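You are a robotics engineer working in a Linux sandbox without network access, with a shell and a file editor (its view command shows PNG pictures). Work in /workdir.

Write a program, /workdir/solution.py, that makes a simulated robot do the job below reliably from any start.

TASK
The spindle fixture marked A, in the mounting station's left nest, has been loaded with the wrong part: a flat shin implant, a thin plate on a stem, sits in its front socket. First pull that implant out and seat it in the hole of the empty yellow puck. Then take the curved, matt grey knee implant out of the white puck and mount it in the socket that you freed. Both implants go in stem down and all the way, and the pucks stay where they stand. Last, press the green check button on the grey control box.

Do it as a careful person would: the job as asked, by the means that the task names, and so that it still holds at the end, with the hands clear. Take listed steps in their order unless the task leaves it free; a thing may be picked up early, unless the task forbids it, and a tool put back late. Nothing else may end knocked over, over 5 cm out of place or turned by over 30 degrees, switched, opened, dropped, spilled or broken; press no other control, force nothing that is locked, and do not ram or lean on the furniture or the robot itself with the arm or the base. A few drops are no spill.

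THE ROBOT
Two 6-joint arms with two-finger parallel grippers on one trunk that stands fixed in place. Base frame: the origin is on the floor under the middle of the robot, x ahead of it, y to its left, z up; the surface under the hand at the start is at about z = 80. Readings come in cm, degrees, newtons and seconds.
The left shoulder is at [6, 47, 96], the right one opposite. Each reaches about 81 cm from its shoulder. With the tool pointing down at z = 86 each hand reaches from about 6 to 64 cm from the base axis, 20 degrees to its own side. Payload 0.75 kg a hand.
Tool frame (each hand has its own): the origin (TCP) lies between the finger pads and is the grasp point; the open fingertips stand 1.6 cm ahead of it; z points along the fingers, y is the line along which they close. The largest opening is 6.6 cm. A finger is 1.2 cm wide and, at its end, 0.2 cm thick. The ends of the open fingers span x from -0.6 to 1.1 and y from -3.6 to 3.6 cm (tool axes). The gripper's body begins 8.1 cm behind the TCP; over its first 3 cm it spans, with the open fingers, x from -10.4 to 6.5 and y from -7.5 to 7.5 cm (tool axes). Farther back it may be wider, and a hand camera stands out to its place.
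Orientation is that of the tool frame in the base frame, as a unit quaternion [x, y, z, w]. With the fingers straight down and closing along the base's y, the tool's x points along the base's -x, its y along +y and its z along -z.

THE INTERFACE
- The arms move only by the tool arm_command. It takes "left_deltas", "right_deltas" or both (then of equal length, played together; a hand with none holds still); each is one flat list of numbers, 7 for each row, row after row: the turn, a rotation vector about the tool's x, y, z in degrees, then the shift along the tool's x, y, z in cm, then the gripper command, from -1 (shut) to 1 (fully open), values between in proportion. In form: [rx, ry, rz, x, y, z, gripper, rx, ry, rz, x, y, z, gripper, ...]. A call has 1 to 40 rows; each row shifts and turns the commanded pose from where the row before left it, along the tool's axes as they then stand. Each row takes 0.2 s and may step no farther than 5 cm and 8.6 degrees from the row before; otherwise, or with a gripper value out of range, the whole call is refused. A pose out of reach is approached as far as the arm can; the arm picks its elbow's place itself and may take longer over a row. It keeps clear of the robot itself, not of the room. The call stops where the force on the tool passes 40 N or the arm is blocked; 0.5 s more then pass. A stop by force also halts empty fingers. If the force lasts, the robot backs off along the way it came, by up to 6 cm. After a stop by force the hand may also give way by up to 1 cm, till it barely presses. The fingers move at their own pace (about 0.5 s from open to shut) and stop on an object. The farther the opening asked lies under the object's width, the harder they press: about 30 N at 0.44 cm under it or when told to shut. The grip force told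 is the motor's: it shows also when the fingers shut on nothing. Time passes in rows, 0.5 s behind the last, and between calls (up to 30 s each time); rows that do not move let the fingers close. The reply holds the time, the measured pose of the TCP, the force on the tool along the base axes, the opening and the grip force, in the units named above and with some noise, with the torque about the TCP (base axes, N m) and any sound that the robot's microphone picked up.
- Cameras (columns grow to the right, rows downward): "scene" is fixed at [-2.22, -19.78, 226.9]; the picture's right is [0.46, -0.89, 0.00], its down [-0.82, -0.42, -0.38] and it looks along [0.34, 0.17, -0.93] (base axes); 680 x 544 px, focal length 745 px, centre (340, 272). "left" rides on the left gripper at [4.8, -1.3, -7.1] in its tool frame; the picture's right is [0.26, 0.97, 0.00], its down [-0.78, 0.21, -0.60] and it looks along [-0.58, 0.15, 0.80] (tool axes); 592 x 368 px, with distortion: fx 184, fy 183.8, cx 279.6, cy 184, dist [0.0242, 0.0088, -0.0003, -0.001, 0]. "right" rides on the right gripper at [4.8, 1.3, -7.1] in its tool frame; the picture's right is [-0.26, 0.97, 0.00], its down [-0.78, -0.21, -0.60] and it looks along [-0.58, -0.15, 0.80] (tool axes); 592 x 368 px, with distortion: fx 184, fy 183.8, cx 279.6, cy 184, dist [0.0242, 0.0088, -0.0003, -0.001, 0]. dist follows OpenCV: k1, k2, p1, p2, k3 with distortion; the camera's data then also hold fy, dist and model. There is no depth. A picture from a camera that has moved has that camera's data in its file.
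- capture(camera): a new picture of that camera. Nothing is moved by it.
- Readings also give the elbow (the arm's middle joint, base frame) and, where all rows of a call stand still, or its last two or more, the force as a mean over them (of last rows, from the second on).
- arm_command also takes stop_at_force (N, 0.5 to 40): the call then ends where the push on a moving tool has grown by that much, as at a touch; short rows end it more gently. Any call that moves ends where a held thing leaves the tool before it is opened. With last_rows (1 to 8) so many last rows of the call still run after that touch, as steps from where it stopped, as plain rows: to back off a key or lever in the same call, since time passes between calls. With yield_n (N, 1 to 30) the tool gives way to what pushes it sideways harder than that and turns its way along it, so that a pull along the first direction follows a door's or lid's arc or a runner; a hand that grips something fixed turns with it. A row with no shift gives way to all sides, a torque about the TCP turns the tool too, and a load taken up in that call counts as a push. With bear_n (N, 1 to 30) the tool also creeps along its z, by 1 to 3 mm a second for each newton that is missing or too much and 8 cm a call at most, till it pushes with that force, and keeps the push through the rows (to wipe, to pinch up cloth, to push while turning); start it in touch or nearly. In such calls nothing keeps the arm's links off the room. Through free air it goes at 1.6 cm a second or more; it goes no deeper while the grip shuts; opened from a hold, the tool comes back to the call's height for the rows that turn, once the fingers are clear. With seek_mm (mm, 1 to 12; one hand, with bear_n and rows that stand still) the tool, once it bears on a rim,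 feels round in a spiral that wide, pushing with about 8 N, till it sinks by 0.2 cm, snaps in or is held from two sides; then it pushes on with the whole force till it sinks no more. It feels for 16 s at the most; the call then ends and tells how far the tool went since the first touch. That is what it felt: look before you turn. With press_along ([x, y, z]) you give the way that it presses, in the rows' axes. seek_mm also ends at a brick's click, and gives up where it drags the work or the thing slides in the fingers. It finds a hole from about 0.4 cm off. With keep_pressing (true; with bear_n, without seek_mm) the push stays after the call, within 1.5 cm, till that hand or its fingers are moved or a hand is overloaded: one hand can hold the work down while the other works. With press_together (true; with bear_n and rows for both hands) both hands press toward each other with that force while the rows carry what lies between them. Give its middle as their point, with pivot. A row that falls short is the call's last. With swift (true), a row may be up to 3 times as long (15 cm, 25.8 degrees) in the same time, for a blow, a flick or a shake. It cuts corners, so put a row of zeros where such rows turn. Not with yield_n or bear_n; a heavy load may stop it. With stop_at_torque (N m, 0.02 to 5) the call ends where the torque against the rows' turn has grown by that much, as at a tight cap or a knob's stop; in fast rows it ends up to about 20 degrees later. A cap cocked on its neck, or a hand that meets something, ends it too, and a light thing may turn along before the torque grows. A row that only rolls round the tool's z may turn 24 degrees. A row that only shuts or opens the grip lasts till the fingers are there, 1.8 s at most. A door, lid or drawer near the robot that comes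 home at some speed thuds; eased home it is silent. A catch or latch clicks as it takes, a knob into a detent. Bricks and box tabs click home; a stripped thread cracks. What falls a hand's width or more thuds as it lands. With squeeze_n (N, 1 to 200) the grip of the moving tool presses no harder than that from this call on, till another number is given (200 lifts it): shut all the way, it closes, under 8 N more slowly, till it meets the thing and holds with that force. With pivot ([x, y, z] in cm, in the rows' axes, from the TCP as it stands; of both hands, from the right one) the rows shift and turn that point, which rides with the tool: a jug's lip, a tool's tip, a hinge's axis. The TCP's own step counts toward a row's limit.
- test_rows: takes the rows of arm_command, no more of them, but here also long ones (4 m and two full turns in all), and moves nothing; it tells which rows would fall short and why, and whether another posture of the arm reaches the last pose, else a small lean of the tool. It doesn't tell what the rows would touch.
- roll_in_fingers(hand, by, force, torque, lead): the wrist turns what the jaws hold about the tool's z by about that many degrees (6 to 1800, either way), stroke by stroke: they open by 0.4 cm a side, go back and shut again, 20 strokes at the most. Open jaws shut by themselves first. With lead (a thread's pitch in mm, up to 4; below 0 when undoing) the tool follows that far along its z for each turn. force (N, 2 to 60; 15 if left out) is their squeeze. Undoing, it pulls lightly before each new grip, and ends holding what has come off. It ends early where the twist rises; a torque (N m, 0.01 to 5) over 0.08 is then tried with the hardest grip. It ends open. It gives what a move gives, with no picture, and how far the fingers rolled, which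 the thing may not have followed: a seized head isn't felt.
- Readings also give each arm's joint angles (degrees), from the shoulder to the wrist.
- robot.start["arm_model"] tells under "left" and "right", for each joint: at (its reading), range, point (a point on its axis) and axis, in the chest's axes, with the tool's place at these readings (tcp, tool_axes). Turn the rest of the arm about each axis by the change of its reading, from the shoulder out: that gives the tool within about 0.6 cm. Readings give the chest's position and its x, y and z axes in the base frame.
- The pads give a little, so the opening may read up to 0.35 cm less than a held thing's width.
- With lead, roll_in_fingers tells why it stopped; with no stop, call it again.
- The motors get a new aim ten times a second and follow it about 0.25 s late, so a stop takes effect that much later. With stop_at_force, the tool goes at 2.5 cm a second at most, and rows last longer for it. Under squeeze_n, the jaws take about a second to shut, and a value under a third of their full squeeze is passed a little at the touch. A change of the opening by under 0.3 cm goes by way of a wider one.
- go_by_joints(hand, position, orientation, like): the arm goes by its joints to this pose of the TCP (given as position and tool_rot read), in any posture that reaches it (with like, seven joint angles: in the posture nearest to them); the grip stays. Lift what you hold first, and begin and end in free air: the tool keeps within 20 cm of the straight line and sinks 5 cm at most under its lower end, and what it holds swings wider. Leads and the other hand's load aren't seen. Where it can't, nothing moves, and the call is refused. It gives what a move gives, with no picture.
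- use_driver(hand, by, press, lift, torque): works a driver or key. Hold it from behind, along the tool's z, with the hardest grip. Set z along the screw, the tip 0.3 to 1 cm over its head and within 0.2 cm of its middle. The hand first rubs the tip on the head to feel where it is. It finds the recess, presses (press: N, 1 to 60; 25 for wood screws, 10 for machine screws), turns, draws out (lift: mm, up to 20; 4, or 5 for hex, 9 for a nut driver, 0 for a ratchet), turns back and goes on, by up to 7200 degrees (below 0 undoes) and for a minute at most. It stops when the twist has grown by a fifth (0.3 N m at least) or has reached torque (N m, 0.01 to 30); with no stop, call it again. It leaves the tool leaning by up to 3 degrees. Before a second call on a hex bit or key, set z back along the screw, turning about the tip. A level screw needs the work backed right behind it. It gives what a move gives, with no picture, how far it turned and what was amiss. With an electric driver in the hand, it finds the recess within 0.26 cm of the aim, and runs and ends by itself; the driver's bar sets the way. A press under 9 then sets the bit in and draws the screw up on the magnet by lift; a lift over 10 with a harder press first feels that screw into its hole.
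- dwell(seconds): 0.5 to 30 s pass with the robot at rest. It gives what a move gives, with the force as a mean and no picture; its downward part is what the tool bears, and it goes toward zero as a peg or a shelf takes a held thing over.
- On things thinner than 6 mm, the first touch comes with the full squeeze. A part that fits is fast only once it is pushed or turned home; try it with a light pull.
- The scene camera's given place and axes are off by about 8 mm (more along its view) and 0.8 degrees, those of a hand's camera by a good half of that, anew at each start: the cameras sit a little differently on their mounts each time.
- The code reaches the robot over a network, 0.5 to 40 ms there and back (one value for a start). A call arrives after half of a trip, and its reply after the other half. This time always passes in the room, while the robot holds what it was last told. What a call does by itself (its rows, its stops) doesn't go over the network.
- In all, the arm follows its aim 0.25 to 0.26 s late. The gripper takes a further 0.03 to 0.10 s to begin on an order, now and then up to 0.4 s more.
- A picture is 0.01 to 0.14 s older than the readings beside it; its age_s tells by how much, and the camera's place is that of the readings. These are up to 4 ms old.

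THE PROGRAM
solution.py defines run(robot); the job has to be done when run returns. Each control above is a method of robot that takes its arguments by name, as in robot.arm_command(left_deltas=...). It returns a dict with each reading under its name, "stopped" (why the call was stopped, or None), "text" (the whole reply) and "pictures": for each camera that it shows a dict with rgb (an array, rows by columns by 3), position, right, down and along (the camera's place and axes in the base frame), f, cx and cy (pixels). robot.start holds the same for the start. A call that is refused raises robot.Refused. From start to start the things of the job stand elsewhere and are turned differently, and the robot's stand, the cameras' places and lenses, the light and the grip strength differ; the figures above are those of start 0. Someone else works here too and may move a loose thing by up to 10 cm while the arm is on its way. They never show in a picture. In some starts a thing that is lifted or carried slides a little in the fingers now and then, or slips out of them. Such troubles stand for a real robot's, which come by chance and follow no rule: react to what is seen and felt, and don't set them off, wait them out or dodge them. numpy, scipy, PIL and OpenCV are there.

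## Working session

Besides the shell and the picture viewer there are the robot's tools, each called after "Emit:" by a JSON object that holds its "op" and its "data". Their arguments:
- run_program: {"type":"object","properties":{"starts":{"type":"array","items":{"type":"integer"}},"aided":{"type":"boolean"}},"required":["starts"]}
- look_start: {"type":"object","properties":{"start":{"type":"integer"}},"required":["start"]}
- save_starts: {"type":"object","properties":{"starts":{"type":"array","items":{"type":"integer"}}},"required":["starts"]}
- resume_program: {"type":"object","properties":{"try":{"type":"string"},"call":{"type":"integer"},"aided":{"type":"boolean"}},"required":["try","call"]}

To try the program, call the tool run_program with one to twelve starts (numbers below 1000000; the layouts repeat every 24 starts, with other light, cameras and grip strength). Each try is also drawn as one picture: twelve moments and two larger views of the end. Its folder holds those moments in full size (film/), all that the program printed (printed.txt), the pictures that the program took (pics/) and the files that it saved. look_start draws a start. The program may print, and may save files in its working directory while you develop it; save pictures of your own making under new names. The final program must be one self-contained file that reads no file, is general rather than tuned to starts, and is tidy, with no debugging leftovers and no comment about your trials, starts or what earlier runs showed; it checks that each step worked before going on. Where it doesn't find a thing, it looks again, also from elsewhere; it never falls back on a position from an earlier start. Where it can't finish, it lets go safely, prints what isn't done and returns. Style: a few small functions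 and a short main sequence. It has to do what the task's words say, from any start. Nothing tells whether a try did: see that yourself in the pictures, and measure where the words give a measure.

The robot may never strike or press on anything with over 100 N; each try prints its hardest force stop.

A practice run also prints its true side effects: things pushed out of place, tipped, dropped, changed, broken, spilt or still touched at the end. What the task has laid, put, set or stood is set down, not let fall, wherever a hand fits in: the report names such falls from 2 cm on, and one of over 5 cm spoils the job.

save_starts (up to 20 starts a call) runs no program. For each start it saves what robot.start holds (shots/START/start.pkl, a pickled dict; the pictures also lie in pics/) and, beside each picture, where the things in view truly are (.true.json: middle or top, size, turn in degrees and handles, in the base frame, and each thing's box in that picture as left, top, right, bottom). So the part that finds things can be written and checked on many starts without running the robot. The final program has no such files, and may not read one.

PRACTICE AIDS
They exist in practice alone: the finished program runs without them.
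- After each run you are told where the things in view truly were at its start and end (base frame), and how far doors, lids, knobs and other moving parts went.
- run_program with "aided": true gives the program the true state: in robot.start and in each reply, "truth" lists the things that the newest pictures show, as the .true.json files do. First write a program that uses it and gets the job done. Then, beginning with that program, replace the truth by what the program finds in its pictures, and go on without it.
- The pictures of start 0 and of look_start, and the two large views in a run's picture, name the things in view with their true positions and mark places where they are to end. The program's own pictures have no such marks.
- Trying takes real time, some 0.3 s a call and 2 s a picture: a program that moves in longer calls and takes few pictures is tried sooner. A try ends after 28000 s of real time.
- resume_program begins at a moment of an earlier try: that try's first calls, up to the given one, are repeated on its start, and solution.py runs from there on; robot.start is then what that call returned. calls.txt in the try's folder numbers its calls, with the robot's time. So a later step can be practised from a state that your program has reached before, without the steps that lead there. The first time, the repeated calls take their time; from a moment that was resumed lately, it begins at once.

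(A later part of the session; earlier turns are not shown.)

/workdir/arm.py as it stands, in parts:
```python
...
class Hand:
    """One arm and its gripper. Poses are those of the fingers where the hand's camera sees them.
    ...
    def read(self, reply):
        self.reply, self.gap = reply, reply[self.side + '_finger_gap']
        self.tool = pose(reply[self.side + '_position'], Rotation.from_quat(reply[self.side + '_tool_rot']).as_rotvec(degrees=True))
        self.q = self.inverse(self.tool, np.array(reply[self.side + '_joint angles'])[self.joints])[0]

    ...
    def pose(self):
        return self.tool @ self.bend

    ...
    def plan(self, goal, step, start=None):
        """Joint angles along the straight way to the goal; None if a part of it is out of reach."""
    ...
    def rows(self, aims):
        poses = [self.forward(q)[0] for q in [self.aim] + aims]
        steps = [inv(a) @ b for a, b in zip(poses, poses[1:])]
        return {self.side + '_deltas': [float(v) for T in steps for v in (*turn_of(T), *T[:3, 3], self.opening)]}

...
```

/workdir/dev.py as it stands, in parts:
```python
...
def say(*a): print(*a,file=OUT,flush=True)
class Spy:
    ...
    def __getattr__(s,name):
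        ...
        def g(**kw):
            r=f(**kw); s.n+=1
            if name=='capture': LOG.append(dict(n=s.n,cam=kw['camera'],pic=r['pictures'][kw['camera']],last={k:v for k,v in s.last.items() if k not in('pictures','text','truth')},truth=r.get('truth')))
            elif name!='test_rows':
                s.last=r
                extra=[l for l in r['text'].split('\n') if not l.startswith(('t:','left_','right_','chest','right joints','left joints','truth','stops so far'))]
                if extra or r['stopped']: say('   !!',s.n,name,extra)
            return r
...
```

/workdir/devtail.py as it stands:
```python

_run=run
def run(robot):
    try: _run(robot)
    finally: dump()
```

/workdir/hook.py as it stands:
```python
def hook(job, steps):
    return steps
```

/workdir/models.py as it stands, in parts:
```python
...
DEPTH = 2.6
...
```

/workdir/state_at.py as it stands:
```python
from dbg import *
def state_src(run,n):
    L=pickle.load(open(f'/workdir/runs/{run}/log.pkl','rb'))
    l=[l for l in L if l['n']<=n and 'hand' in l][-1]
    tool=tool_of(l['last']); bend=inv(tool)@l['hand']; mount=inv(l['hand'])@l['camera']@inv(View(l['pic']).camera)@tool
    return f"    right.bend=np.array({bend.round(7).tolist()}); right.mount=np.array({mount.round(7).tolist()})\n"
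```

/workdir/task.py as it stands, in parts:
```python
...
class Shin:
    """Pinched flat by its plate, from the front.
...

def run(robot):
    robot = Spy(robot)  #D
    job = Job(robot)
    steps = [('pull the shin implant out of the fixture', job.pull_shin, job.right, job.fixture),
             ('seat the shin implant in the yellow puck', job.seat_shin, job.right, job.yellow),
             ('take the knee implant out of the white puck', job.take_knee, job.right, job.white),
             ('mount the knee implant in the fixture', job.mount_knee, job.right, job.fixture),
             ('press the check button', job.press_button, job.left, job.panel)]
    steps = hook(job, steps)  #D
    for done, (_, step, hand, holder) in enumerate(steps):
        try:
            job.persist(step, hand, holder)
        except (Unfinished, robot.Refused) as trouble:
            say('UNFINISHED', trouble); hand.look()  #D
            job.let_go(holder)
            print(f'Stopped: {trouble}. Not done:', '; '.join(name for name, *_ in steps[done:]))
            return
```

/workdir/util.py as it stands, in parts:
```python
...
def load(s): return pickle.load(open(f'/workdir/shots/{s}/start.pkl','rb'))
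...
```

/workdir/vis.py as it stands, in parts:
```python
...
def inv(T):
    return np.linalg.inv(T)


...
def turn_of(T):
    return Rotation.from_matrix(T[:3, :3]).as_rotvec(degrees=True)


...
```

Emit:
{"op": "run_program", "data": {"starts": [28,29,30,31,32,33], "aided": true}}

```text
start 28: the program ran to its end; ended at 71 s after 77 calls; force stops 0; side effects: none; picture: runs/031_start28/film.png
truly, at the start (base frame, cm): flat shin implant middle [69.4, -19.0, 105.6], turned -90.0 degrees; yellow puck socket top [34.4, -26.9, 82.0], turned 111.0 degrees; matt knee implant middle [44.0, -11.0, 85.9], turned -90.0 degrees; fixture A socket 1 top [69.5, -19.0, 103.0], turned -90.0 degrees; check button middle [61.7, 35.0, 86.8], slid to -0.0 (shut 0.0, open 0.5); carrier puck middle [34.4, -26.9, 82.3], turned 111.0 degrees; emergency stop button middle [62.7, 52.8, 88.7], slid to 0.0 (shut 0.0, open 0.9); nest selector switch middle [62.0, 46.5, 87.1], turned to -40.0 degrees (shut -40.0, open 40.0); turn button middle [61.7, 40.5, 86.8], slid to -0.0 (shut 0.0, open 0.5)
truly, at the end (base frame, cm): flat shin implant middle [35.3, -42.7, 81.4], turned -95.0 degrees; yellow puck socket top [34.4, -26.9, 82.0], turned 111.0 degrees; matt knee implant middle [44.0, -11.0, 85.9], turned -90.0 degrees; fixture A socket 1 top [69.5, -19.0, 103.0], turned -90.0 degrees; check button middle [61.7, 35.0, 86.8], slid to -0.0 (shut 0.0, open 0.5); carrier puck middle [34.4, -26.9, 82.3], turned 111.0 degrees; catch tray middle [60.5, -52.0, 80.7], turned -90.0 degrees; carrier puck middle [44.0, -11.0, 82.3], turned -90.0 degrees; middle table drawer middle [47.0, -24.3, 66.5], slid to 0.0 (shut 0.0, open 38.0); catch tray middle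 [60.5, -20.0, 80.7], turned -90.0 degrees; right turning nest middle [75.0, -51.0, 95.9], turned to 0.0 degrees (shut 0.0, open 360.0); left turning nest middle [75.0, -19.0, 95.9], turned to -0.0 degrees (shut 0.0, open 360.0)
truly, parts that move: check button slides from 0 (shut) to 5 (open) mm: -0 at the start, -0 to -0 on the way, -0 at the end; emergency stop button slides from 0 (shut) to 9 (open) mm: 0 at the start, 0 to 0 on the way, 0 at the end; nest selector switch turns from -40 (shut) to 40 (open) degrees: -40 at the start, -40 to -40 on the way, -40 at the end; turn button slides from 0 (shut) to 5 (open) mm: -0 at the start, -0 to -0 on the way, -0 at the end; left turning nest turns from 0 (shut) to 360 (open) degrees: -0 at the start, -0 to -0 on the way, -0 at the end; right turning nest turns from 0 (shut) to 360 (open) degrees: 0 at the start, 0 to 0 on the way, 0 at the end; hold-down plate slides from 0 (shut) to 80 (open) mm: -0 at the start, -0 to -0 on the way, -0 at the end; middle table drawer slides from 0 (shut) to 380 (open) mm: 0 at the start, 0 to 0 on the way, 0 at the end
Stopped: the yellow puck is out of reach. Not done: seat the shin implant in the yellow puck; take the knee implant out of the white puck; swing; mount the knee implant in the fixture; press the check button

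start 29: the program ran to its end; ended at 236 s after 150 calls; force stops 0; side effects: none; picture: runs/031_start29/film.png
truly, at the start (base frame, cm): flat shin implant middle [69.4, -19.0, 105.6], turned -90.0 degrees; yellow puck socket top [40.0, -29.8, 82.0], turned -79.0 degrees; matt knee implant middle [44.0, -11.0, 85.9], turned -90.0 degrees; check button middle [61.7, 35.0, 86.8], slid to -0.0 (shut 0.0, open 0.5); carrier puck middle [40.0, -29.8, 82.3], turned -79.0 degrees; emergency stop button middle [62.7, 52.8, 88.7], slid to 0.0 (shut 0.0, open 0.9); nest selector switch middle [62.0, 46.5, 87.1], turned to -40.0 degrees (shut -40.0, open 40.0); turn button middle [61.7, 40.5, 86.8], slid to -0.0 (shut 0.0, open 0.5)
truly, at the end (base frame, cm): flat shin implant middle [40.1, -30.0, 84.6], turned -120.0 degrees; matt knee implant middle [69.4, -19.0, 106.9], turned -80.0 degrees; fixture A socket 1 top [69.5, -19.0, 103.0], turned -90.0 degrees; check button middle [61.7, 35.0, 86.8], slid to -0.0 (shut 0.0, open 0.5); emergency stop button middle [62.7, 52.8, 88.7], slid to 0.0 (shut 0.0, open 0.9); nest selector switch middle [62.0, 46.5, 87.1], turned to -40.0 degrees (shut -40.0, open 40.0); turn button middle [61.7, 40.5, 86.8], slid to -0.0 (shut 0.0, open 0.5); carrier puck middle [40.2, -30.2, 82.3], turned -79.0 degrees
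truly, parts that move: check button slides from 0 (shut) to 5 (open) mm: -0 at the start, -0 to 5 on the way, -0 at the end; emergency stop button slides from 0 (shut) to 9 (open) mm: 0 at the start, 0 to 0 on the way, 0 at the end; nest selector switch turns from -40 (shut) to 40 (open) degrees: -40 at the start, -40 to -40 on the way, -40 at the end; turn button slides from 0 (shut) to 5 (open) mm: -0 at the start, -0 to -0 on the way, -0 at the end; left turning nest turns from 0 (shut) to 360 (open) degrees: -0 at the start, -0 to -0 on the way, -0 at the end; right turning nest turns from 0 (shut) to 360 (open) degrees: 0 at the start, 0 to 0 on the way, 0 at the end; hold-down plate slides from 0 (shut) to 80 (open) mm: -0 at the start, -0 to -0 on the way, -0 at the end; middle table drawer slides from 0 (shut) to 380 (open) mm: 0 at the start, 0 to 0 on the way, 0 at the end

start 30: the program ran to its end; ended at 138 s after 94 calls; force stops 0; side effects: none; picture: runs/031_start30/film.png
truly, at the start (base frame, cm): flat shin implant middle [69.4, -19.0, 105.6], turned -90.0 degrees; yellow puck socket top [46.7, -26.2, 82.0], turned -59.0 degrees; matt knee implant middle [44.0, -11.0, 85.9], turned -90.0 degrees; check button middle [61.7, 35.0, 86.8], slid to -0.0 (shut 0.0, open 0.5); emergency stop button middle [62.7, 52.8, 88.7], slid to 0.0 (shut 0.0, open 0.9); nest selector switch middle [62.0, 46.5, 87.1], turned to -40.0 degrees (shut -40.0, open 40.0); turn button middle [61.7, 40.5, 86.8], slid to -0.0 (shut 0.0, open 0.5); carrier puck middle [46.7, -26.2, 82.3], turned -59.0 degrees
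truly, at the end (base frame, cm): flat shin implant middle [46.8, -26.3, 84.6], turned -92.0 degrees; yellow puck socket top [46.9, -26.4, 82.0], turned -59.0 degrees; matt knee implant middle [37.7, -35.0, 82.2], turned -120.0 degrees; fixture A socket 1 top [69.5, -19.0, 103.0], turned -90.0 degrees; check button middle [61.7, 35.0, 86.8], slid to -0.0 (shut 0.0, open 0.5); carrier puck middle [46.9, -26.4, 82.3], turned -59.0 degrees; carrier puck middle [44.0, -11.0, 82.3], turned -90.0 degrees; middle table drawer middle [47.0, -24.3, 66.5], slid to 0.0 (shut 0.0, open 38.0); catch tray middle [60.5, -20.0, 80.7], turned -90.0 degrees; catch tray middle [60.5, -52.0, 80.7], turned -90.0 degrees; left turning nest middle [75.0, -19.0, 95.9], turned to -0.0 degrees (shut 0.0, open 360.0); right turning nest middle [75.0, -51.0, 95.9], turned to 0.0 degrees (shut 0.0, open 360.0)
truly, parts that move: check button slides from 0 (shut) to 5 (open) mm: -0 at the start, -0 to -0 on the way, -0 at the end; emergency stop button slides from 0 (shut) to 9 (open) mm: 0 at the start, 0 to 0 on the way, 0 at the end; nest selector switch turns from -40 (shut) to 40 (open) degrees: -40 at the start, -40 to -40 on the way, -40 at the end; turn button slides from 0 (shut) to 5 (open) mm: -0 at the start, -0 to -0 on the way, -0 at the end; left turning nest turns from 0 (shut) to 360 (open) degrees: -0 at the start, -0 to -0 on the way, -0 at the end; right turning nest turns from 0 (shut) to 360 (open) degrees: 0 at the start, 0 to 0 on the way, 0 at the end; middle table drawer slides from 0 (shut) to 380 (open) mm: 0 at the start, 0 to 0 on the way, 0 at the end; hold-down plate slides from 0 (shut) to 80 (open) mm: -0 at the start, -0 to -0 on the way, -0 at the end
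Stopped: a place is out of the right hand's reach. Not done: swing; mount the knee implant in the fixture; press the check button

start 31: the program ran to its end; ended at 72 s after 77 calls; force stops 0; side effects: none; picture: runs/031_start31/film.png
truly, at the start (base frame, cm): flat shin implant middle [69.4, -19.0, 105.6], turned -90.0 degrees; yellow puck socket top [34.9, -28.9, 82.0], turned 142.0 degrees; matt knee implant middle [44.0, -11.0, 85.9], turned -90.0 degrees; check button middle [61.7, 35.0, 86.8], slid to -0.0 (shut 0.0, open 0.5); carrier puck middle [34.9, -28.9, 82.3], turned 142.0 degrees; emergency stop button middle [62.7, 52.8, 88.7], slid to 0.0 (shut 0.0, open 0.9); nest selector switch middle [62.0, 46.5, 87.1], turned to -40.0 degrees (shut -40.0, open 40.0); turn button middle [61.7, 40.5, 86.8], slid to -0.0 (shut 0.0, open 0.5)
truly, at the end (base frame, cm): flat shin implant middle [37.4, -47.1, 81.4], turned -101.0 degrees; yellow puck socket top [34.9, -28.9, 82.0], turned 142.0 degrees; matt knee implant middle [44.0, -11.0, 85.9], turned -90.0 degrees; fixture A socket 1 top [69.5, -19.0, 103.0], turned -90.0 degrees; check button middle [61.7, 35.0, 86.8], slid to -0.0 (shut 0.0, open 0.5); carrier puck middle [34.9, -28.9, 82.3], turned 142.0 degrees; catch tray middle [60.5, -52.0, 80.7], turned -90.0 degrees; middle table drawer middle [47.0, -24.3, 66.5], slid to 0.0 (shut 0.0, open 38.0); catch tray middle [60.5, -20.0, 80.7], turned -90.0 degrees; carrier puck middle [44.0, -11.0, 82.3], turned -90.0 degrees; right turning nest middle [75.0, -51.0, 95.9], turned to 0.0 degrees (shut 0.0, open 360.0)
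truly, parts that move: check button slides from 0 (shut) to 5 (open) mm: -0 at the start, -0 to -0 on the way, -0 at the end; emergency stop button slides from 0 (shut) to 9 (open) mm: 0 at the start, 0 to 0 on the way, 0 at the end; nest selector switch turns from -40 (shut) to 40 (open) degrees: -40 at the start, -40 to -40 on the way, -40 at the end; turn button slides from 0 (shut) to 5 (open) mm: -0 at the start, -0 to -0 on the way, -0 at the end; left turning nest turns from 0 (shut) to 360 (open) degrees: -0 at the start, -0 to -0 on the way, -0 at the end; right turning nest turns from 0 (shut) to 360 (open) degrees: 0 at the start, 0 to 0 on the way, 0 at the end; middle table drawer slides from 0 (shut) to 380 (open) mm: 0 at the start, 0 to 0 on the way, 0 at the end; hold-down plate slides from 0 (shut) to 80 (open) mm: -0 at the start, -0 to -0 on the way, -0 at the end
Stopped: the yellow puck is out of reach. Not done: seat the shin implant in the yellow puck; take the knee implant out of the white puck; swing; mount the knee implant in the fixture; press the check button

start 32: the program ran to its end; ended at 277 s after 170 calls; force stops 0; side effects: none; picture: runs/031_start32/film.png
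truly, at the start (base frame, cm): flat shin implant middle [69.4, -19.0, 105.6], turned -90.0 degrees; yellow puck socket top [47.0, -32.3, 82.0], turned -113.0 degrees; matt knee implant middle [44.0, -11.0, 85.9], turned -90.0 degrees; fixture A socket 1 top [69.5, -19.0, 103.0], turned -90.0 degrees; check button middle [61.7, 35.0, 86.8], slid to -0.0 (shut 0.0, open 0.5); carrier puck middle [47.0, -32.3, 82.3], turned -113.0 degrees; emergency stop button middle [62.7, 52.8, 88.7], slid to 0.0 (shut 0.0, open 0.9); nest selector switch middle [62.0, 46.5, 87.1], turned to -40.0 degrees (shut -40.0, open 40.0); turn button middle [61.7, 40.5, 86.8], slid to -0.0 (shut 0.0, open 0.5)
truly, at the end (base frame, cm): flat shin implant middle [47.3, -32.7, 84.6], turned -102.0 degrees; matt knee implant middle [69.4, -19.0, 106.9], turned -77.0 degrees; fixture A socket 1 top [69.5, -19.0, 103.0], turned -90.0 degrees; check button middle [61.7, 35.0, 86.8], slid to -0.0 (shut 0.0, open 0.5); emergency stop button middle [62.7, 52.8, 88.7], slid to 0.0 (shut 0.0, open 0.9); nest selector switch middle [62.0, 46.5, 87.1], turned to -40.0 degrees (shut -40.0, open 40.0); turn button middle [61.7, 40.5, 86.8], slid to -0.0 (shut 0.0, open 0.5)
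truly, parts that move: check button slides from 0 (shut) to 5 (open) mm: -0 at the start, -0 to 5 on the way, -0 at the end; emergency stop button slides from 0 (shut) to 9 (open) mm: 0 at the start, 0 to 0 on the way, 0 at the end; nest selector switch turns from -40 (shut) to 40 (open) degrees: -40 at the start, -40 to -40 on the way, -40 at the end; turn button slides from 0 (shut) to 5 (open) mm: -0 at the start, -0 to -0 on the way, -0 at the end; left turning nest turns from 0 (shut) to 360 (open) degrees: -0 at the start, -0 to -0 on the way, -0 at the end; right turning nest turns from 0 (shut) to 360 (open) degrees: 0 at the start, 0 to 0 on the way, 0 at the end; middle table drawer slides from 0 (shut) to 380 (open) mm: 0 at the start, 0 to 0 on the way, 0 at the end; hold-down plate slides from 0 (shut) to 80 (open) mm: -0 at the start, -0 to -0 on the way, -0 at the end

start 33: the program ran to its end; ended at 247 s after 159 calls; force stops 0; side effects: none; picture: runs/031_start33/film.png
truly, at the start (base frame, cm): flat shin implant middle [69.4, -19.0, 105.6], turned -90.0 degrees; yellow puck socket top [36.2, -25.9, 82.0], turned 141.0 degrees; matt knee implant middle [44.0, -11.0, 85.9], turned -90.0 degrees; fixture A socket 1 top [69.5, -19.0, 103.0], turned -90.0 degrees; check button middle [61.7, 35.0, 86.8], slid to -0.0 (shut 0.0, open 0.5); carrier puck middle [36.2, -25.9, 82.3], turned 141.0 degrees; emergency stop button middle [62.7, 52.8, 88.7], slid to 0.0 (shut 0.0, open 0.9); nest selector switch middle [62.0, 46.5, 87.1], turned to -40.0 degrees (shut -40.0, open 40.0); turn button middle [61.7, 40.5, 86.8], slid to -0.0 (shut 0.0, open 0.5)
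truly, at the end (base frame, cm): flat shin implant middle [36.3, -25.7, 84.6], turned -132.0 degrees; matt knee implant middle [69.4, -18.9, 106.9], turned -77.0 degrees; check button middle [61.7, 35.0, 86.8], slid to -0.0 (shut 0.0, open 0.5); emergency stop button middle [62.7, 52.8, 88.7], slid to 0.0 (shut 0.0, open 0.9); nest selector switch middle [62.0, 46.5, 87.1], turned to -40.0 degrees (shut -40.0, open 40.0); turn button middle [61.7, 40.5, 86.8], slid to -0.0 (shut 0.0, open 0.5); carrier puck middle [36.4, -25.8, 82.3], turned 141.0 degrees
truly, parts that move: check button slides from 0 (shut) to 5 (open) mm: -0 at the start, -0 to 5 on the way, -0 at the end; emergency stop button slides from 0 (shut) to 9 (open) mm: 0 at the start, 0 to 0 on the way, 0 at the end; nest selector switch turns from -40 (shut) to 40 (open) degrees: -40 at the start, -40 to -40 on the way, -40 at the end; turn button slides from 0 (shut) to 5 (open) mm: -0 at the start, -0 to -0 on the way, -0 at the end; left turning nest turns from 0 (shut) to 360 (open) degrees: -0 at the start, -0 to -0 on the way, -0 at the end; right turning nest turns from 0 (shut) to 360 (open) degrees: 0 at the start, 0 to 0 on the way, 0 at the end; hold-down plate slides from 0 (shut) to 80 (open) mm: -0 at the start, -0 to -0 on the way, -0 at the end; middle table drawer slides from 0 (shut) to 380 (open) mm: 0 at the start, 0 to 0 on the way, 0 at the end
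```

```bash
cd /workdir && python rep.py 031 v | cut -c1-220
```

```text
031_start28 pecks [0, 0] t 70.5 ['LOST the yellow puck is out of reach', 'LOST the yellow puck is out of reach', 'LOST the yellow puck is out of reach', 'LOST the yellow puck is out of reach', 'UNFINISHED the yellow puck
031_start29 pecks [1, 1] t 236.4 ['INDUCED 45', 'REGRIP 41.36121752534148']
      MEASURE shin [ 0.07 -0.04 -0.01] [ 0.7 0.2 -0.2] tip [ 0.05 0.02 -0.02] 0.68 0.52
      SEEN shin [ 0.07 -0.02 0.39 -1.29 -1.59 1.49] 0.7
      SEEN shin [ 0.02 0.05 -0.19 0.01 3.4 -6.31] 0.68
      MEASURE knee [ 0.35 -0.01 0.1 ] [-0.4 41.4 0.2] tip [-4.12 -0.04 0.16] 0.68 5.64
      MEASURE knee [0.06 0.02 0.05] [-1. -0.7 -0.6] tip [ 0.13 -0.11 0.07] 0.83 5.66
      SEEN knee [ 0.01 -0.03 0.04 -0.59 2.26 -0.26] 0.77
      SEEN knee [ 0. 0.05 -0.13 0.58 3.43 -2.26] 0.75
      shin 1 bias [-0.02  0.   -0.02] sd [0. 0. 0.] tilt 12.0
      knee 1 bias [0.08 0.02 0.11] sd [0. 0. 0.] tilt 12.0
031_start30 pecks [1, 0] t 138.3 ["LOST a place is out of the right hand's reach", "LOST a place is out of the right hand's reach", "LOST a place is out of the right hand's reach", "LOST a place is out of the right hand'
      MEASURE shin [-0.02 -0.04 0.1 ] [1.2 1.1 1.3] tip [-0.09 0.08 0.06] 0.76 0.54
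      SEEN shin [-0.04 -0.04 0.89 0.17 -0.77 -1.05] 0.73
      SEEN shin [ 0. 0.05 -0.21 -1.85 3.1 -6.87] 0.68
      shin 1 bias [0.09 0.02 0.01] sd [0. 0. 0.] tilt 11.0
031_start31 pecks [0, 0] t 71.6 ['LOST the yellow puck is out of reach', 'LOST the yellow puck is out of reach', 'LOST the yellow puck is out of reach', 'LOST the yellow puck is out of reach', 'UNFINISHED the yellow puck
031_start32 pecks [1, 1] t 276.7 ['INDUCED 20', 'REGRIP 60.51217182284691']
      MEASURE shin [0.01 0.05 0.06] [0.2 1.2 0.7] tip [-0.08 0.07 0.04] 0.76 0.53
      SEEN shin [-0.06 -0.05 0.88 -0.26 1.03 5.54] 0.78
      SEEN shin [-0.06 -0.02 -0.02 -0.84 1.21 -4.8 ] 0.67
      MEASURE knee [0.18 0.2 0.41] [-3.3 60.5 -4.2] tip [-6.1 -0.06 1.57] 0.65 5.64
      MEASURE knee [ 0.37 0.01 -0.1 ] [-0.1 4. -1.9] tip [-0.05 -0.06 -0.23] 0.78 5.66
      SEEN knee [-0.05 -0.02 0. -0.57 1.22 2.47] 0.81
      SEEN knee [-0.07 0.02 0.08 0.37 0.01 2.13] 0.88
      shin 3 bias [-0.07 -0.04  0.08] sd [0.14 0.1  0.08] tilt 11.0
      knee 1 bias [ 0.23 -0.12  0.11] sd [0. 0. 0.] tilt 13.0
031_start33 pecks [1, 1] t 246.9 ['INDUCED 20', 'REGRIP 65.18432099580058']
      MEASURE shin [ 0.19 0. -0. ] [0. 1.2 1.2] tip [ 0.11 0.02 -0.02] 0.71 0.53
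      SEEN shin [-0.03 0.07 0.91 -0.98 -0.72 1.46] 0.74
      SEEN shin [ -0.02 0.05 -0.19 -0.1 3.18 -11.18] 0.69
      MEASURE knee [ 0.28 -0.16 0.42] [ 2.5 65.2 2.9] tip [-6.37 0.03 1.93] 0.62 5.66
      MEASURE knee [-0.04 0.01 -0.12] [-0.5 -0.3 0.3] tip [-0.01 -0.03 -0.11] 0.83 5.66
      SEEN knee [-0.04 0.05 0.1 0.85 1.69 -2.98] 0.84
      SEEN knee [-0.08 0.07 0.08 0.43 -0.25 1.29] 0.88
      shin 1 bias [ 0.11  0.06 -0.02] sd [0. 0. 0.] tilt 11.0
      knee 1 bias [0.03 0.07 0.07] sd [0. 0. 0.] tilt 11.0
```

```bash
cd /workdir && grep -n test_rows runs/031_start28/calls.txt | head -2; grep -E "spot|lift" runs/031_start28/dev.txt | cut -c1-150; python - <<'E'
from state_at import *
src=open('task.py').read()
head=src[:src.index('def run(robot):')]
st=state_src('031_start28',25)
print(st)
body='''def run(robot):
    robot = Spy(robot)
    right = Hand(robot, 'right'); right.opening=-1
'''+st+'''    held=inv(Shin.grasp)
    print(turn_of(right.pose@inv(right.tool)), right.pose[:3,3]-right.tool[:3,3])
    for yp in ((33.9,-27.4,84.2),):
        for yaw in (-60,-50,-40,-30,-20,0):
            goal=pose(yp)@pose([0,0,-DEPTH],[0,0,yaw])@inv(held)
            for goals in ([pose([0,0,13])@goal,goal,goal@pose([0,0,-4.3])],):
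                path=[]
                for g in goals: path+=right.plan(g,3.5,path[-1] if path else None)
                t=robot.test_rows(**right.rows(path[::-1][::1+len(path)//41][::-1]))['text']
                print(yp,yaw,len(goals),len(path),path[-1].round(),t[:420].replace('\\n',' | '))
'''
open('task_exp5.py','w').write(head+body)
E
cat vis.py models.py arm.py dev.py task_exp5.py > solution.py
```

```text
26:26 31.4 s test_rows
27:27 31.5 s test_rows
spot fixture [ 68.71 -19.26 105.75] 0.78
spot yellow puck [ 33.88 -27.48  84.19] 0.89
spot white puck [ 43.42 -11.42  84.64] 0.89
spot control box [61.3  34.61 86.81] 0.91
lift # 20 t 25.6 [ 68.6 -17.9 108.3] [ 0.12  0.02 -0.93 -0.34  0.46 -0.25] F [ -4  -1 -10] gap 0.55 q [  34   37   68 -108   39   26]
lift # 22 t 27.5 [ 68.5 -17.8 111.1] [-0.01  0.14 -0.11 -0.13  0.36  0.34] F [-2  0 -9] gap 0.55 q [  34   35   66 -104   38   21]
lift # 24 t 29.0 [ 68.5 -17.8 112.6] [ 0.02  0.07 -0.12  0.23 -0.4  -0.03] F [ 1  0 -9] gap 0.55 q [  34   35   64 -102   38   18]
spot yellow puck [ 34.26 -27.53  84.03] 0.88
spot yellow puck [ 33.92 -27.39  84.06] 0.89
spot yellow puck [ 34.07 -27.47  83.96] 0.88
    right.bend=np.array([[0.9982988, 0.0459601, -0.0358761, -0.7175217], [-0.0464731, 0.998827, -0.0135996, -0.2719911], [0.035209, 0.0152437, 0.9992637, -0.0147258], [0.0, 0.0, 0.0, 1.0]]); right.mount=np.array([[1.0, -0.0, -0.0, 0.4201866], [0.0, 1.0, -0.0, -0.1817264], [-0.0, 0.0, 1.0, -0.3885537], [0.0, 0.0, 0.0, 1.0]])
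```

Emit:
{"op": "resume_program", "data": {"try": "031_start28", "call": 25, "aided": true}}

```text
start 28: the program ran to its end; ended at 32 s after 6 calls; force stops 0; side effects: tibial is still touched; picture: runs/032_start28/film.png
truly, at the start (base frame, cm): flat shin implant middle [69.4, -19.0, 105.6], turned -90.0 degrees; yellow puck socket top [34.4, -26.9, 82.0], turned 111.0 degrees; matt knee implant middle [44.0, -11.0, 85.9], turned -90.0 degrees; fixture A socket 1 top [69.5, -19.0, 103.0], turned -90.0 degrees; check button middle [61.7, 35.0, 86.8], slid to -0.0 (shut 0.0, open 0.5); carrier puck middle [34.4, -26.9, 82.3], turned 111.0 degrees; emergency stop button middle [62.7, 52.8, 88.7], slid to 0.0 (shut 0.0, open 0.9); nest selector switch middle [62.0, 46.5, 87.1], turned to -40.0 degrees (shut -40.0, open 40.0); turn button middle [61.7, 40.5, 86.8], slid to -0.0 (shut 0.0, open 0.5)
truly, at the end (base frame, cm): flat shin implant middle [59.4, -19.2, 111.7], turned -90.0 degrees; yellow puck socket top [34.4, -26.9, 82.0], turned 111.0 degrees; matt knee implant middle [44.0, -11.0, 85.9], turned -90.0 degrees; fixture A socket 1 top [69.5, -19.0, 103.0], turned -90.0 degrees; check button middle [61.7, 35.0, 86.8], slid to -0.0 (shut 0.0, open 0.5); spindle fixture middle [75.0, -19.0, 119.0], turned -90.0 degrees; left turning nest middle [75.0, -19.0, 95.9], turned to -0.0 degrees (shut 0.0, open 360.0); catch tray middle [60.5, -20.0, 80.7], turned -90.0 degrees; carrier puck middle [44.0, -11.0, 82.3], turned -90.0 degrees; carrier puck middle [34.4, -26.9, 82.3], turned 111.0 degrees; right turning nest middle [75.0, -51.0, 95.9], turned to 0.0 degrees (shut 0.0, open 360.0); spindle fixture middle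 [86.5, 11.0, 101.0], turned -70.0 degrees; hold-down plate middle [75.2, -19.0, 152.3], slid to -0.0 (shut 0.0, open 8.0); emergency stop button middle [62.7, 52.8, 88.7], slid to 0.0 (shut 0.0, open 0.9); nest selector switch middle [62.0, 46.5, 87.1], turned to -40.0 degrees (shut -40.0, open 40.0); turn button middle [61.7, 40.5, 86.8], slid to -0.0 (shut 0.0, open 0.5)
truly, parts that move: check button slides from 0 (shut) to 5 (open) mm: -0 at the start, -0 to -0 on the way, -0 at the end; emergency stop button slides from 0 (shut) to 9 (open) mm: 0 at the start, 0 to 0 on the way, 0 at the end; nest selector switch turns from -40 (shut) to 40 (open) degrees: -40 at the start, -40 to -40 on the way, -40 at the end; turn button slides from 0 (shut) to 5 (open) mm: -0 at the start, -0 to -0 on the way, -0 at the end; left turning nest turns from 0 (shut) to 360 (open) degrees: -0 at the start, -0 to -0 on the way, -0 at the end; right turning nest turns from 0 (shut) to 360 (open) degrees: 0 at the start, 0 to 0 on the way, 0 at the end; hold-down plate slides from 0 (shut) to 80 (open) mm: -0 at the start, -0 to -0 on the way, -0 at the end
[-2.69 -0.84  1.98] [0.01 0.7  0.31]
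(33.9, -27.4, 84.2) -60 3 15 [ 69.  52.  90. -55. 114.  62.] every row is in reach
(33.9, -27.4, 84.2) -50 3 15 [ 73.  48.  99. -59. 107.  65.] every row is in reach
(33.9, -27.4, 84.2) -40 3 15 [ 77.  44. 109. -64. 102.  69.] every row is in reach
(33.9, -27.4, 84.2) -30 3 15 [ 80.  41. 118. -69.  97.  74.] every row is in reach
(33.9, -27.4, 84.2) -20 3 15 [ 82.  39. 128. -76.  93.  79.] every row is in reach
(33.9, -27.4, 84.2) 0 3 15 [ 85.  37. 146. -93.  89.  95.] every row is in reach
```

```bash
cd /workdir && python - <<'E'
import pickle,numpy as np
C=pickle.load(open('runs/031_start28/ctrl.pkl','rb'))
for c in C[8:12]: print(c['aim'].round(1),c['q'].round(1))
c=[c for c in C if abs(c['q'][0]-41)<1.5 and abs(c['q'][3]+106)<4][-1]
s=open('task_exp5.py').read()
s=s.replace("    held=inv(Shin.grasp)\n",f"    held=inv(Shin.grasp); right.aim=np.array({c['aim'].round(3).tolist()}); print(right.aim,right.q)\n")
open('task_exp5.py','w').write(s)
d=open('dev.py').read()
d=d.replace("            elif name!='test_rows':","            elif name=='test_rows':\n                if 'short' in r['text']: say('   test_rows',r['text'][:300])\n            else:")
open('dev.py','w').write(d)
E
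cat vis.py models.py arm.py dev.py task_exp5.py > solution.py
```

```text
[  34.2   31.9   63.9 -101.3   37.5   17.7] [  34.5   34.8   64.4 -101.6   37.5   17.9]
[  41.9   15.9   89.6 -107.5   46.9   28.2] [  41.8   18.2   89.3 -107.2   46.7   27.6]
[  41.9   15.9   89.6 -107.5   46.9   28.2] [  41.8   18.1   89.3 -107.2   46.8   27.6]
[   9.9   15.9   89.6 -107.5   46.9   28.2] [  10.    17.9   89.2 -107.    46.5   27.5]
```

Emit:
{"op": "resume_program", "data": {"try": "031_start28", "call": 25, "aided": true}}

```text
start 28: the program ran to its end; ended at 32 s after 6 calls; force stops 0; side effects: tibial is still touched; picture: runs/033_start28/film.png
truly, at the start (base frame, cm): flat shin implant middle [69.4, -19.0, 105.6], turned -90.0 degrees; yellow puck socket top [34.4, -26.9, 82.0], turned 111.0 degrees; matt knee implant middle [44.0, -11.0, 85.9], turned -90.0 degrees; fixture A socket 1 top [69.5, -19.0, 103.0], turned -90.0 degrees; check button middle [61.7, 35.0, 86.8], slid to -0.0 (shut 0.0, open 0.5); carrier puck middle [34.4, -26.9, 82.3], turned 111.0 degrees; emergency stop button middle [62.7, 52.8, 88.7], slid to 0.0 (shut 0.0, open 0.9); nest selector switch middle [62.0, 46.5, 87.1], turned to -40.0 degrees (shut -40.0, open 40.0); turn button middle [61.7, 40.5, 86.8], slid to -0.0 (shut 0.0, open 0.5)
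truly, at the end (base frame, cm): flat shin implant middle [59.4, -19.2, 111.7], turned -90.0 degrees; yellow puck socket top [34.4, -26.9, 82.0], turned 111.0 degrees; matt knee implant middle [44.0, -11.0, 85.9], turned -90.0 degrees; fixture A socket 1 top [69.5, -19.0, 103.0], turned -90.0 degrees; check button middle [61.7, 35.0, 86.8], slid to -0.0 (shut 0.0, open 0.5); spindle fixture middle [75.0, -19.0, 119.0], turned -90.0 degrees; left turning nest middle [75.0, -19.0, 95.9], turned to -0.0 degrees (shut 0.0, open 360.0); catch tray middle [60.5, -20.0, 80.7], turned -90.0 degrees; carrier puck middle [44.0, -11.0, 82.3], turned -90.0 degrees; carrier puck middle [34.4, -26.9, 82.3], turned 111.0 degrees; right turning nest middle [75.0, -51.0, 95.9], turned to 0.0 degrees (shut 0.0, open 360.0); spindle fixture middle [86.5, 11.0, 101.0], turned -70.0 degrees; hold-down plate middle [75.2, -19.0, 152.3], slid to -0.0 (shut 0.0, open 8.0); emergency stop button middle [62.7, 52.8, 88.7], slid to 0.0 (shut 0.0, open 0.9); nest selector switch middle [62.0, 46.5, 87.1], turned to -40.0 degrees (shut -40.0, open 40.0); turn button middle [61.7, 40.5, 86.8], slid to -0.0 (shut 0.0, open 0.5)
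truly, parts that move: check button slides from 0 (shut) to 5 (open) mm: -0 at the start, -0 to -0 on the way, -0 at the end; emergency stop button slides from 0 (shut) to 9 (open) mm: 0 at the start, 0 to 0 on the way, 0 at the end; nest selector switch turns from -40 (shut) to 40 (open) degrees: -40 at the start, -40 to -40 on the way, -40 at the end; turn button slides from 0 (shut) to 5 (open) mm: -0 at the start, -0 to -0 on the way, -0 at the end; left turning nest turns from 0 (shut) to 360 (open) degrees: -0 at the start, -0 to -0 on the way, -0 at the end; right turning nest turns from 0 (shut) to 360 (open) degrees: 0 at the start, 0 to 0 on the way, 0 at the end; hold-down plate slides from 0 (shut) to 80 (open) mm: -0 at the start, -0 to -0 on the way, -0 at the end
[  41.87   15.87   89.58 -107.52   46.93   28.18] [  41.91   18.24   89.24 -107.3    46.91   27.62]
[-2.69 -0.84  1.98] [0.01 0.7  0.31]
(33.9, -27.4, 84.2) -60 3 15 [ 69.  52.  90. -55. 114.  62.] every row is in reach
(33.9, -27.4, 84.2) -50 3 15 [ 73.  48.  99. -59. 107.  65.] every row is in reach
(33.9, -27.4, 84.2) -40 3 15 [ 77.  44. 109. -64. 102.  69.] right hand would fall short: row 14, 15 (row 14: the arm would meet the robot's body; short by 0.4 cm and 0.0 degrees; another posture of the arm reaches the last pose)
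(33.9, -27.4, 84.2) -30 3 15 [ 80.  41. 118. -69.  97.  74.] right hand would fall short: row 14, 15 (row 14: the arm would meet the robot's body; short by 1.9 cm and 0.0 degrees; another posture of the arm reaches the last pose)
(33.9, -27.4, 84.2) -20 3 15 [ 82.  39. 128. -76.  93.  79.] right hand would fall short: row 13 (row 13: the arm would meet the robot's body; short by 0.8 cm and 0.0 degrees; another posture of the arm reaches the last pose)
(33.9, -27.4, 84.2) 0 3 15 [ 85.  37. 146. -93.  89.  95.] right hand would fall short: row 13, 15 (row 13: the arm would meet the robot's body; short by 0.5 cm and 0.0 degrees; another posture of the arm reaches the last pose)
```

```bash
cd /workdir && cat mk.sh && wc -l vis.py models.py arm.py dev.py hook.py task.py devtail.py && cat arm.py
```

```text
cat vis.py models.py arm.py dev.py ${1:-hook.py} task.py devtail.py > solution.py
  263 vis.py
   66 models.py
  206 arm.py
   34 dev.py
    2 hook.py
  418 task.py
    5 devtail.py
  994 total


def heading(yaw, pitch, roll=0.0, position=(0, 0, 0)):
    """Tool pose that points along yaw and down by pitch; with no roll, its camera hangs underneath."""
    T = pose(position)
    T[:3, :3] = Rotation.from_euler('ZYX', [yaw, pitch, roll], degrees=True).as_matrix() @ [[0, 0, 1], [0, 1, 0], [-1, 0, 0]]
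    return T


def difference(A, B):
    """Shift and turn from pose A to pose B, along the base axes."""
    return np.r_[B[:3, 3] - A[:3, 3], turn_of(B @ inv(A))]


class Unfinished(Exception):
    """A step cannot be done."""


class Lost(Unfinished):
    """Things are not as they were last seen; a new look may help."""


def capture(robot, camera):
    return View(robot.capture(camera=camera)['pictures'][camera])


def scene_view(robot):
    view = capture(robot, 'scene')
    eye = view.camera[:3, 3]
    view.camera = pose(eye, view.levelling_turn(1.0)) @ pose(-eye) @ view.camera
    return view


WRIST = np.array([0.0, 0.0, -20.0])
OPEN = 6.6


class Hand:
    """One arm and its gripper. Poses are those of the fingers where the hand's camera sees them.

    load is the implant that it holds, and held that implant's pose in the hand."""
    load = held = width = None

    def __init__(self, robot, side):
        self.robot, self.side, self.opening = robot, side, 1.0
        self.model, self.chest = robot.start['arm_model'][side], np.array(robot.start['chest position'])
        self.joints = [i for i, axis in enumerate(self.model['axis']) if any(axis)]
        self.limits = np.array(self.model['range'])[self.joints].T
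        self.bend = self.mount = self.looked_from = np.eye(4)
        self.read(robot.start)
        self.aim, self.home = self.q.copy(), self.pose
        # How far a joint's aim must lead it before friction lets it turn: backwards, forwards (degrees).
        self.lead = np.array([[-0.1, -2.1, -0.4, -0.1, -0.2, -0.1], [0.1, 0.0, 0.4, 0.1, 0.1, 0.1]])

    def read(self, reply):
        self.reply, self.gap = reply, reply[self.side + '_finger_gap']
        self.tool = pose(reply[self.side + '_position'], Rotation.from_quat(reply[self.side + '_tool_rot']).as_rotvec(degrees=True))
        self.q = self.inverse(self.tool, np.array(reply[self.side + '_joint angles'])[self.joints])[0]

    @property
    def pose(self):
        return self.tool @ self.bend

    def forward(self, q):
        """Tool pose at these joint angles, and its Jacobian."""
        T, axes, points = pose(self.chest), [], []
        for angle, i in zip(q, self.joints):
            axis, point = np.array(self.model['axis'][i]), np.array(self.model['point'][i])
            axes.append(T[:3, :3] @ axis)
            points.append(apply(T, point))
            T = T @ pose(point, (angle - self.model['at'][i]) * unit(axis)) @ pose(-point)
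        T = T @ pose(self.model['tcp'], Rotation.from_matrix(np.transpose(self.model['tool_axes'])).as_rotvec(degrees=True))
        return T, np.vstack([np.radians(np.cross(axes, T[:3, 3] - np.array(points))).T, np.transpose(axes)])

    def inverse(self, tool, q):
        """Joint angles near q for this tool pose, and whether they reach it."""
        for _ in range(25):
            T, J = self.forward(q)
            error = difference(T, tool)
            if np.abs(error).max() < 0.003:
                break
            step = np.linalg.solve(J.T @ J + 1e-4 * np.eye(6), J.T @ error)
            q = np.clip(q + step / max(1, np.abs(step).max() / 15), *self.limits)
        return q, np.abs(error).max() < 0.1

    def plan(self, goal, step, start=None):
        """Joint angles along the straight way to the goal; None if a part of it is out of reach."""
        q = self.q if start is None else start
        begin = self.forward(q)[0]
        way = difference(begin, goal @ inv(self.bend))
        count = int(np.ceil(max(np.linalg.norm(way[:3]) / step, np.linalg.norm(way[3:]) / (2.2 * step), 1)))
        path = []
        for share in np.arange(1, count + 1) / count:
            T = pose(turn=share * way[3:]) @ begin
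            T[:3, 3] = begin[:3, 3] + share * way[:3]
            q, reached = self.inverse(T, q)
            if not reached:
                return None
            path.append(q)
        return path

    def rows(self, aims):
        poses = [self.forward(q)[0] for q in [self.aim] + aims]
        steps = [inv(a) @ b for a, b in zip(poses, poses[1:])]
        return {self.side + '_deltas': [float(v) for T in steps for v in (*turn_of(T), *T[:3, 3], self.opening)]}

    def can_reach(self, *goals):
        path = []
        for goal in goals:
            leg = self.plan(goal, 3.5, path[-1] if path else None)
            if leg is None:
                return False
            path += leg
        return 'fall short' not in self.robot.test_rows(**self.rows(path[::-1][::1 + len(path) // 41][::-1]))['text']

    def send(self, aims):
        """Command these joint angles one after another, with rows between where a step would be too long."""
        wanted, aims = aims, []
        for a, b in zip([self.aim] + wanted, wanted):
            way = difference(self.forward(a)[0], self.forward(b)[0])
            aims += list(np.linspace(a, b, 2 + int(max(np.linalg.norm(way[:3]) / 4.5, np.linalg.norm(way[3:]) / 7.5)))[1:])
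        for first in range(0, len(aims), 40):
            self.read(self.robot.arm_command(**self.rows(aims[first:first + 40])))
            self.aim = aims[first:first + 40][-1]
            if self.reply['stopped']:
                self.aim = self.q.copy()
                return False
        return True

    def follow(self, path, touching=False):
        """Take each joint's slack up before it turns, so that the hand keeps to the path."""
        aims, q, before, lead = [], self.q, self.q, np.clip(self.aim - self.q, *self.lead)
        for following in path:
            turn = (following - q) * (np.abs(following - q) > [0.03, 0.08, 0.08, 0.1, 0.1, 0.1])
            wanted = np.where(turn == 0, lead, np.where(turn > 0, self.lead[1], self.lead[0]))
            if np.abs(wanted - lead).max() > 0.5:
                aims += [q + wanted] * (2 if abs(wanted[1] - lead[1]) > 1 else 1)
            aims.append(following + wanted)
            q, lead = following, wanted
        done = self.send(aims + aims[-1:])
        CTRL.append(dict(side=self.side,before=before,want=q,aim=self.aim,q=self.q,turn=turn,lead=self.lead.copy(),touching=touching,done=done,gap=self.gap,n=len(path)))  #D
        if done and not touching:
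            self.learn(np.sign(turn), np.abs(self.q - before) > 0.15)
        return done

    def learn(self, way, turned):
        """A joint at rest lies within its slack, and one that has just turned lies at the end of it."""
        trail = self.aim - self.q
        end = np.where(way > 0, self.lead[1], self.lead[0])
        self.lead += np.where((way != 0) & (turned | (way * (trail - end) > 0)), 0.5 * (trail - end), 0)

    def move(self, goal, step=2.0, touching=False):
        """Go straight to the goal. The joints' friction alone can stop a call, so a free move gets slower further tries."""
        for pace in (step, step / 2, step / 3):
            path = self.plan(goal, pace)
            if path is None:
                raise Lost(f'a place is out of the {self.side} hand\'s reach')
            if self.follow(path, touching) or touching:
                return
        raise Lost(f'the {self.side} arm is blocked')

    def lift(self, by, step=2.0):
        self.move(pose([0, 0, by]) @ self.pose, step)

    def retreat(self, by):
        self.move(self.pose @ pose([0, 0, -by]), 1.2)

    def carry(self, place, step=2.0, touching=False):
        self.move(place @ inv(self.held), step, touching)

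    def swing(self, angle):
        """Turn the whole arm about its shoulder's upright axis, to this reading."""
        self.follow([np.r_[a, self.q[1:]] for a in np.linspace(self.q[0], angle, 2 + int(abs(angle - self.q[0]) / 3))[1:]])

    def set_gap(self, gap):
        self.opening, self.load = min(2 * gap / OPEN - 1, 1), None
        self.send([self.aim] * 4)

    def grip(self, implant, grasp, width):
        self.set_gap(0)
        self.load, self.held, self.width = implant, inv(grasp), width

    def holds(self):
        return self.load is not None and self.width / 2 < self.gap < self.width + 0.6

    def look(self):
        """A picture from the hand. The station's straight edges in it tell how the hand is truly turned."""
        view = capture(self.robot, self.side)
        view.camera = self.pose @ self.mount @ inv(self.tool) @ view.camera
        view.cover(whole_fingers(self.gap), self.pose)
        doubt = min(1 + np.linalg.norm(difference(self.looked_from, self.tool)) / 10, 4)
        self.straighten(view, view.levelling_turn(doubt))
        self.looked_from = self.tool
        return view

    def straighten(self, view, turn):
        """The hand and its picture lie turned by this much more, round the wrist, than was thought."""
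        before = self.pose
        self.bend = self.bend @ pose(WRIST, turn @ before[:3, :3]) @ pose(-WRIST)
        view.camera = self.pose @ inv(before) @ view.camera
        return self.pose @ inv(before)

    def find_fingers(self):
        """Where the camera sits on the hand, from where it sees the fingertips."""
        T, _ = search(capture(self.robot, self.side), fingertips(self.gap), [self.tool], [0.55, 0.55, 0.55, 0.1, 0.1, 0.1], 8000)
        self.mount = pose(-(inv(self.tool) @ T)[:3, 3])
```

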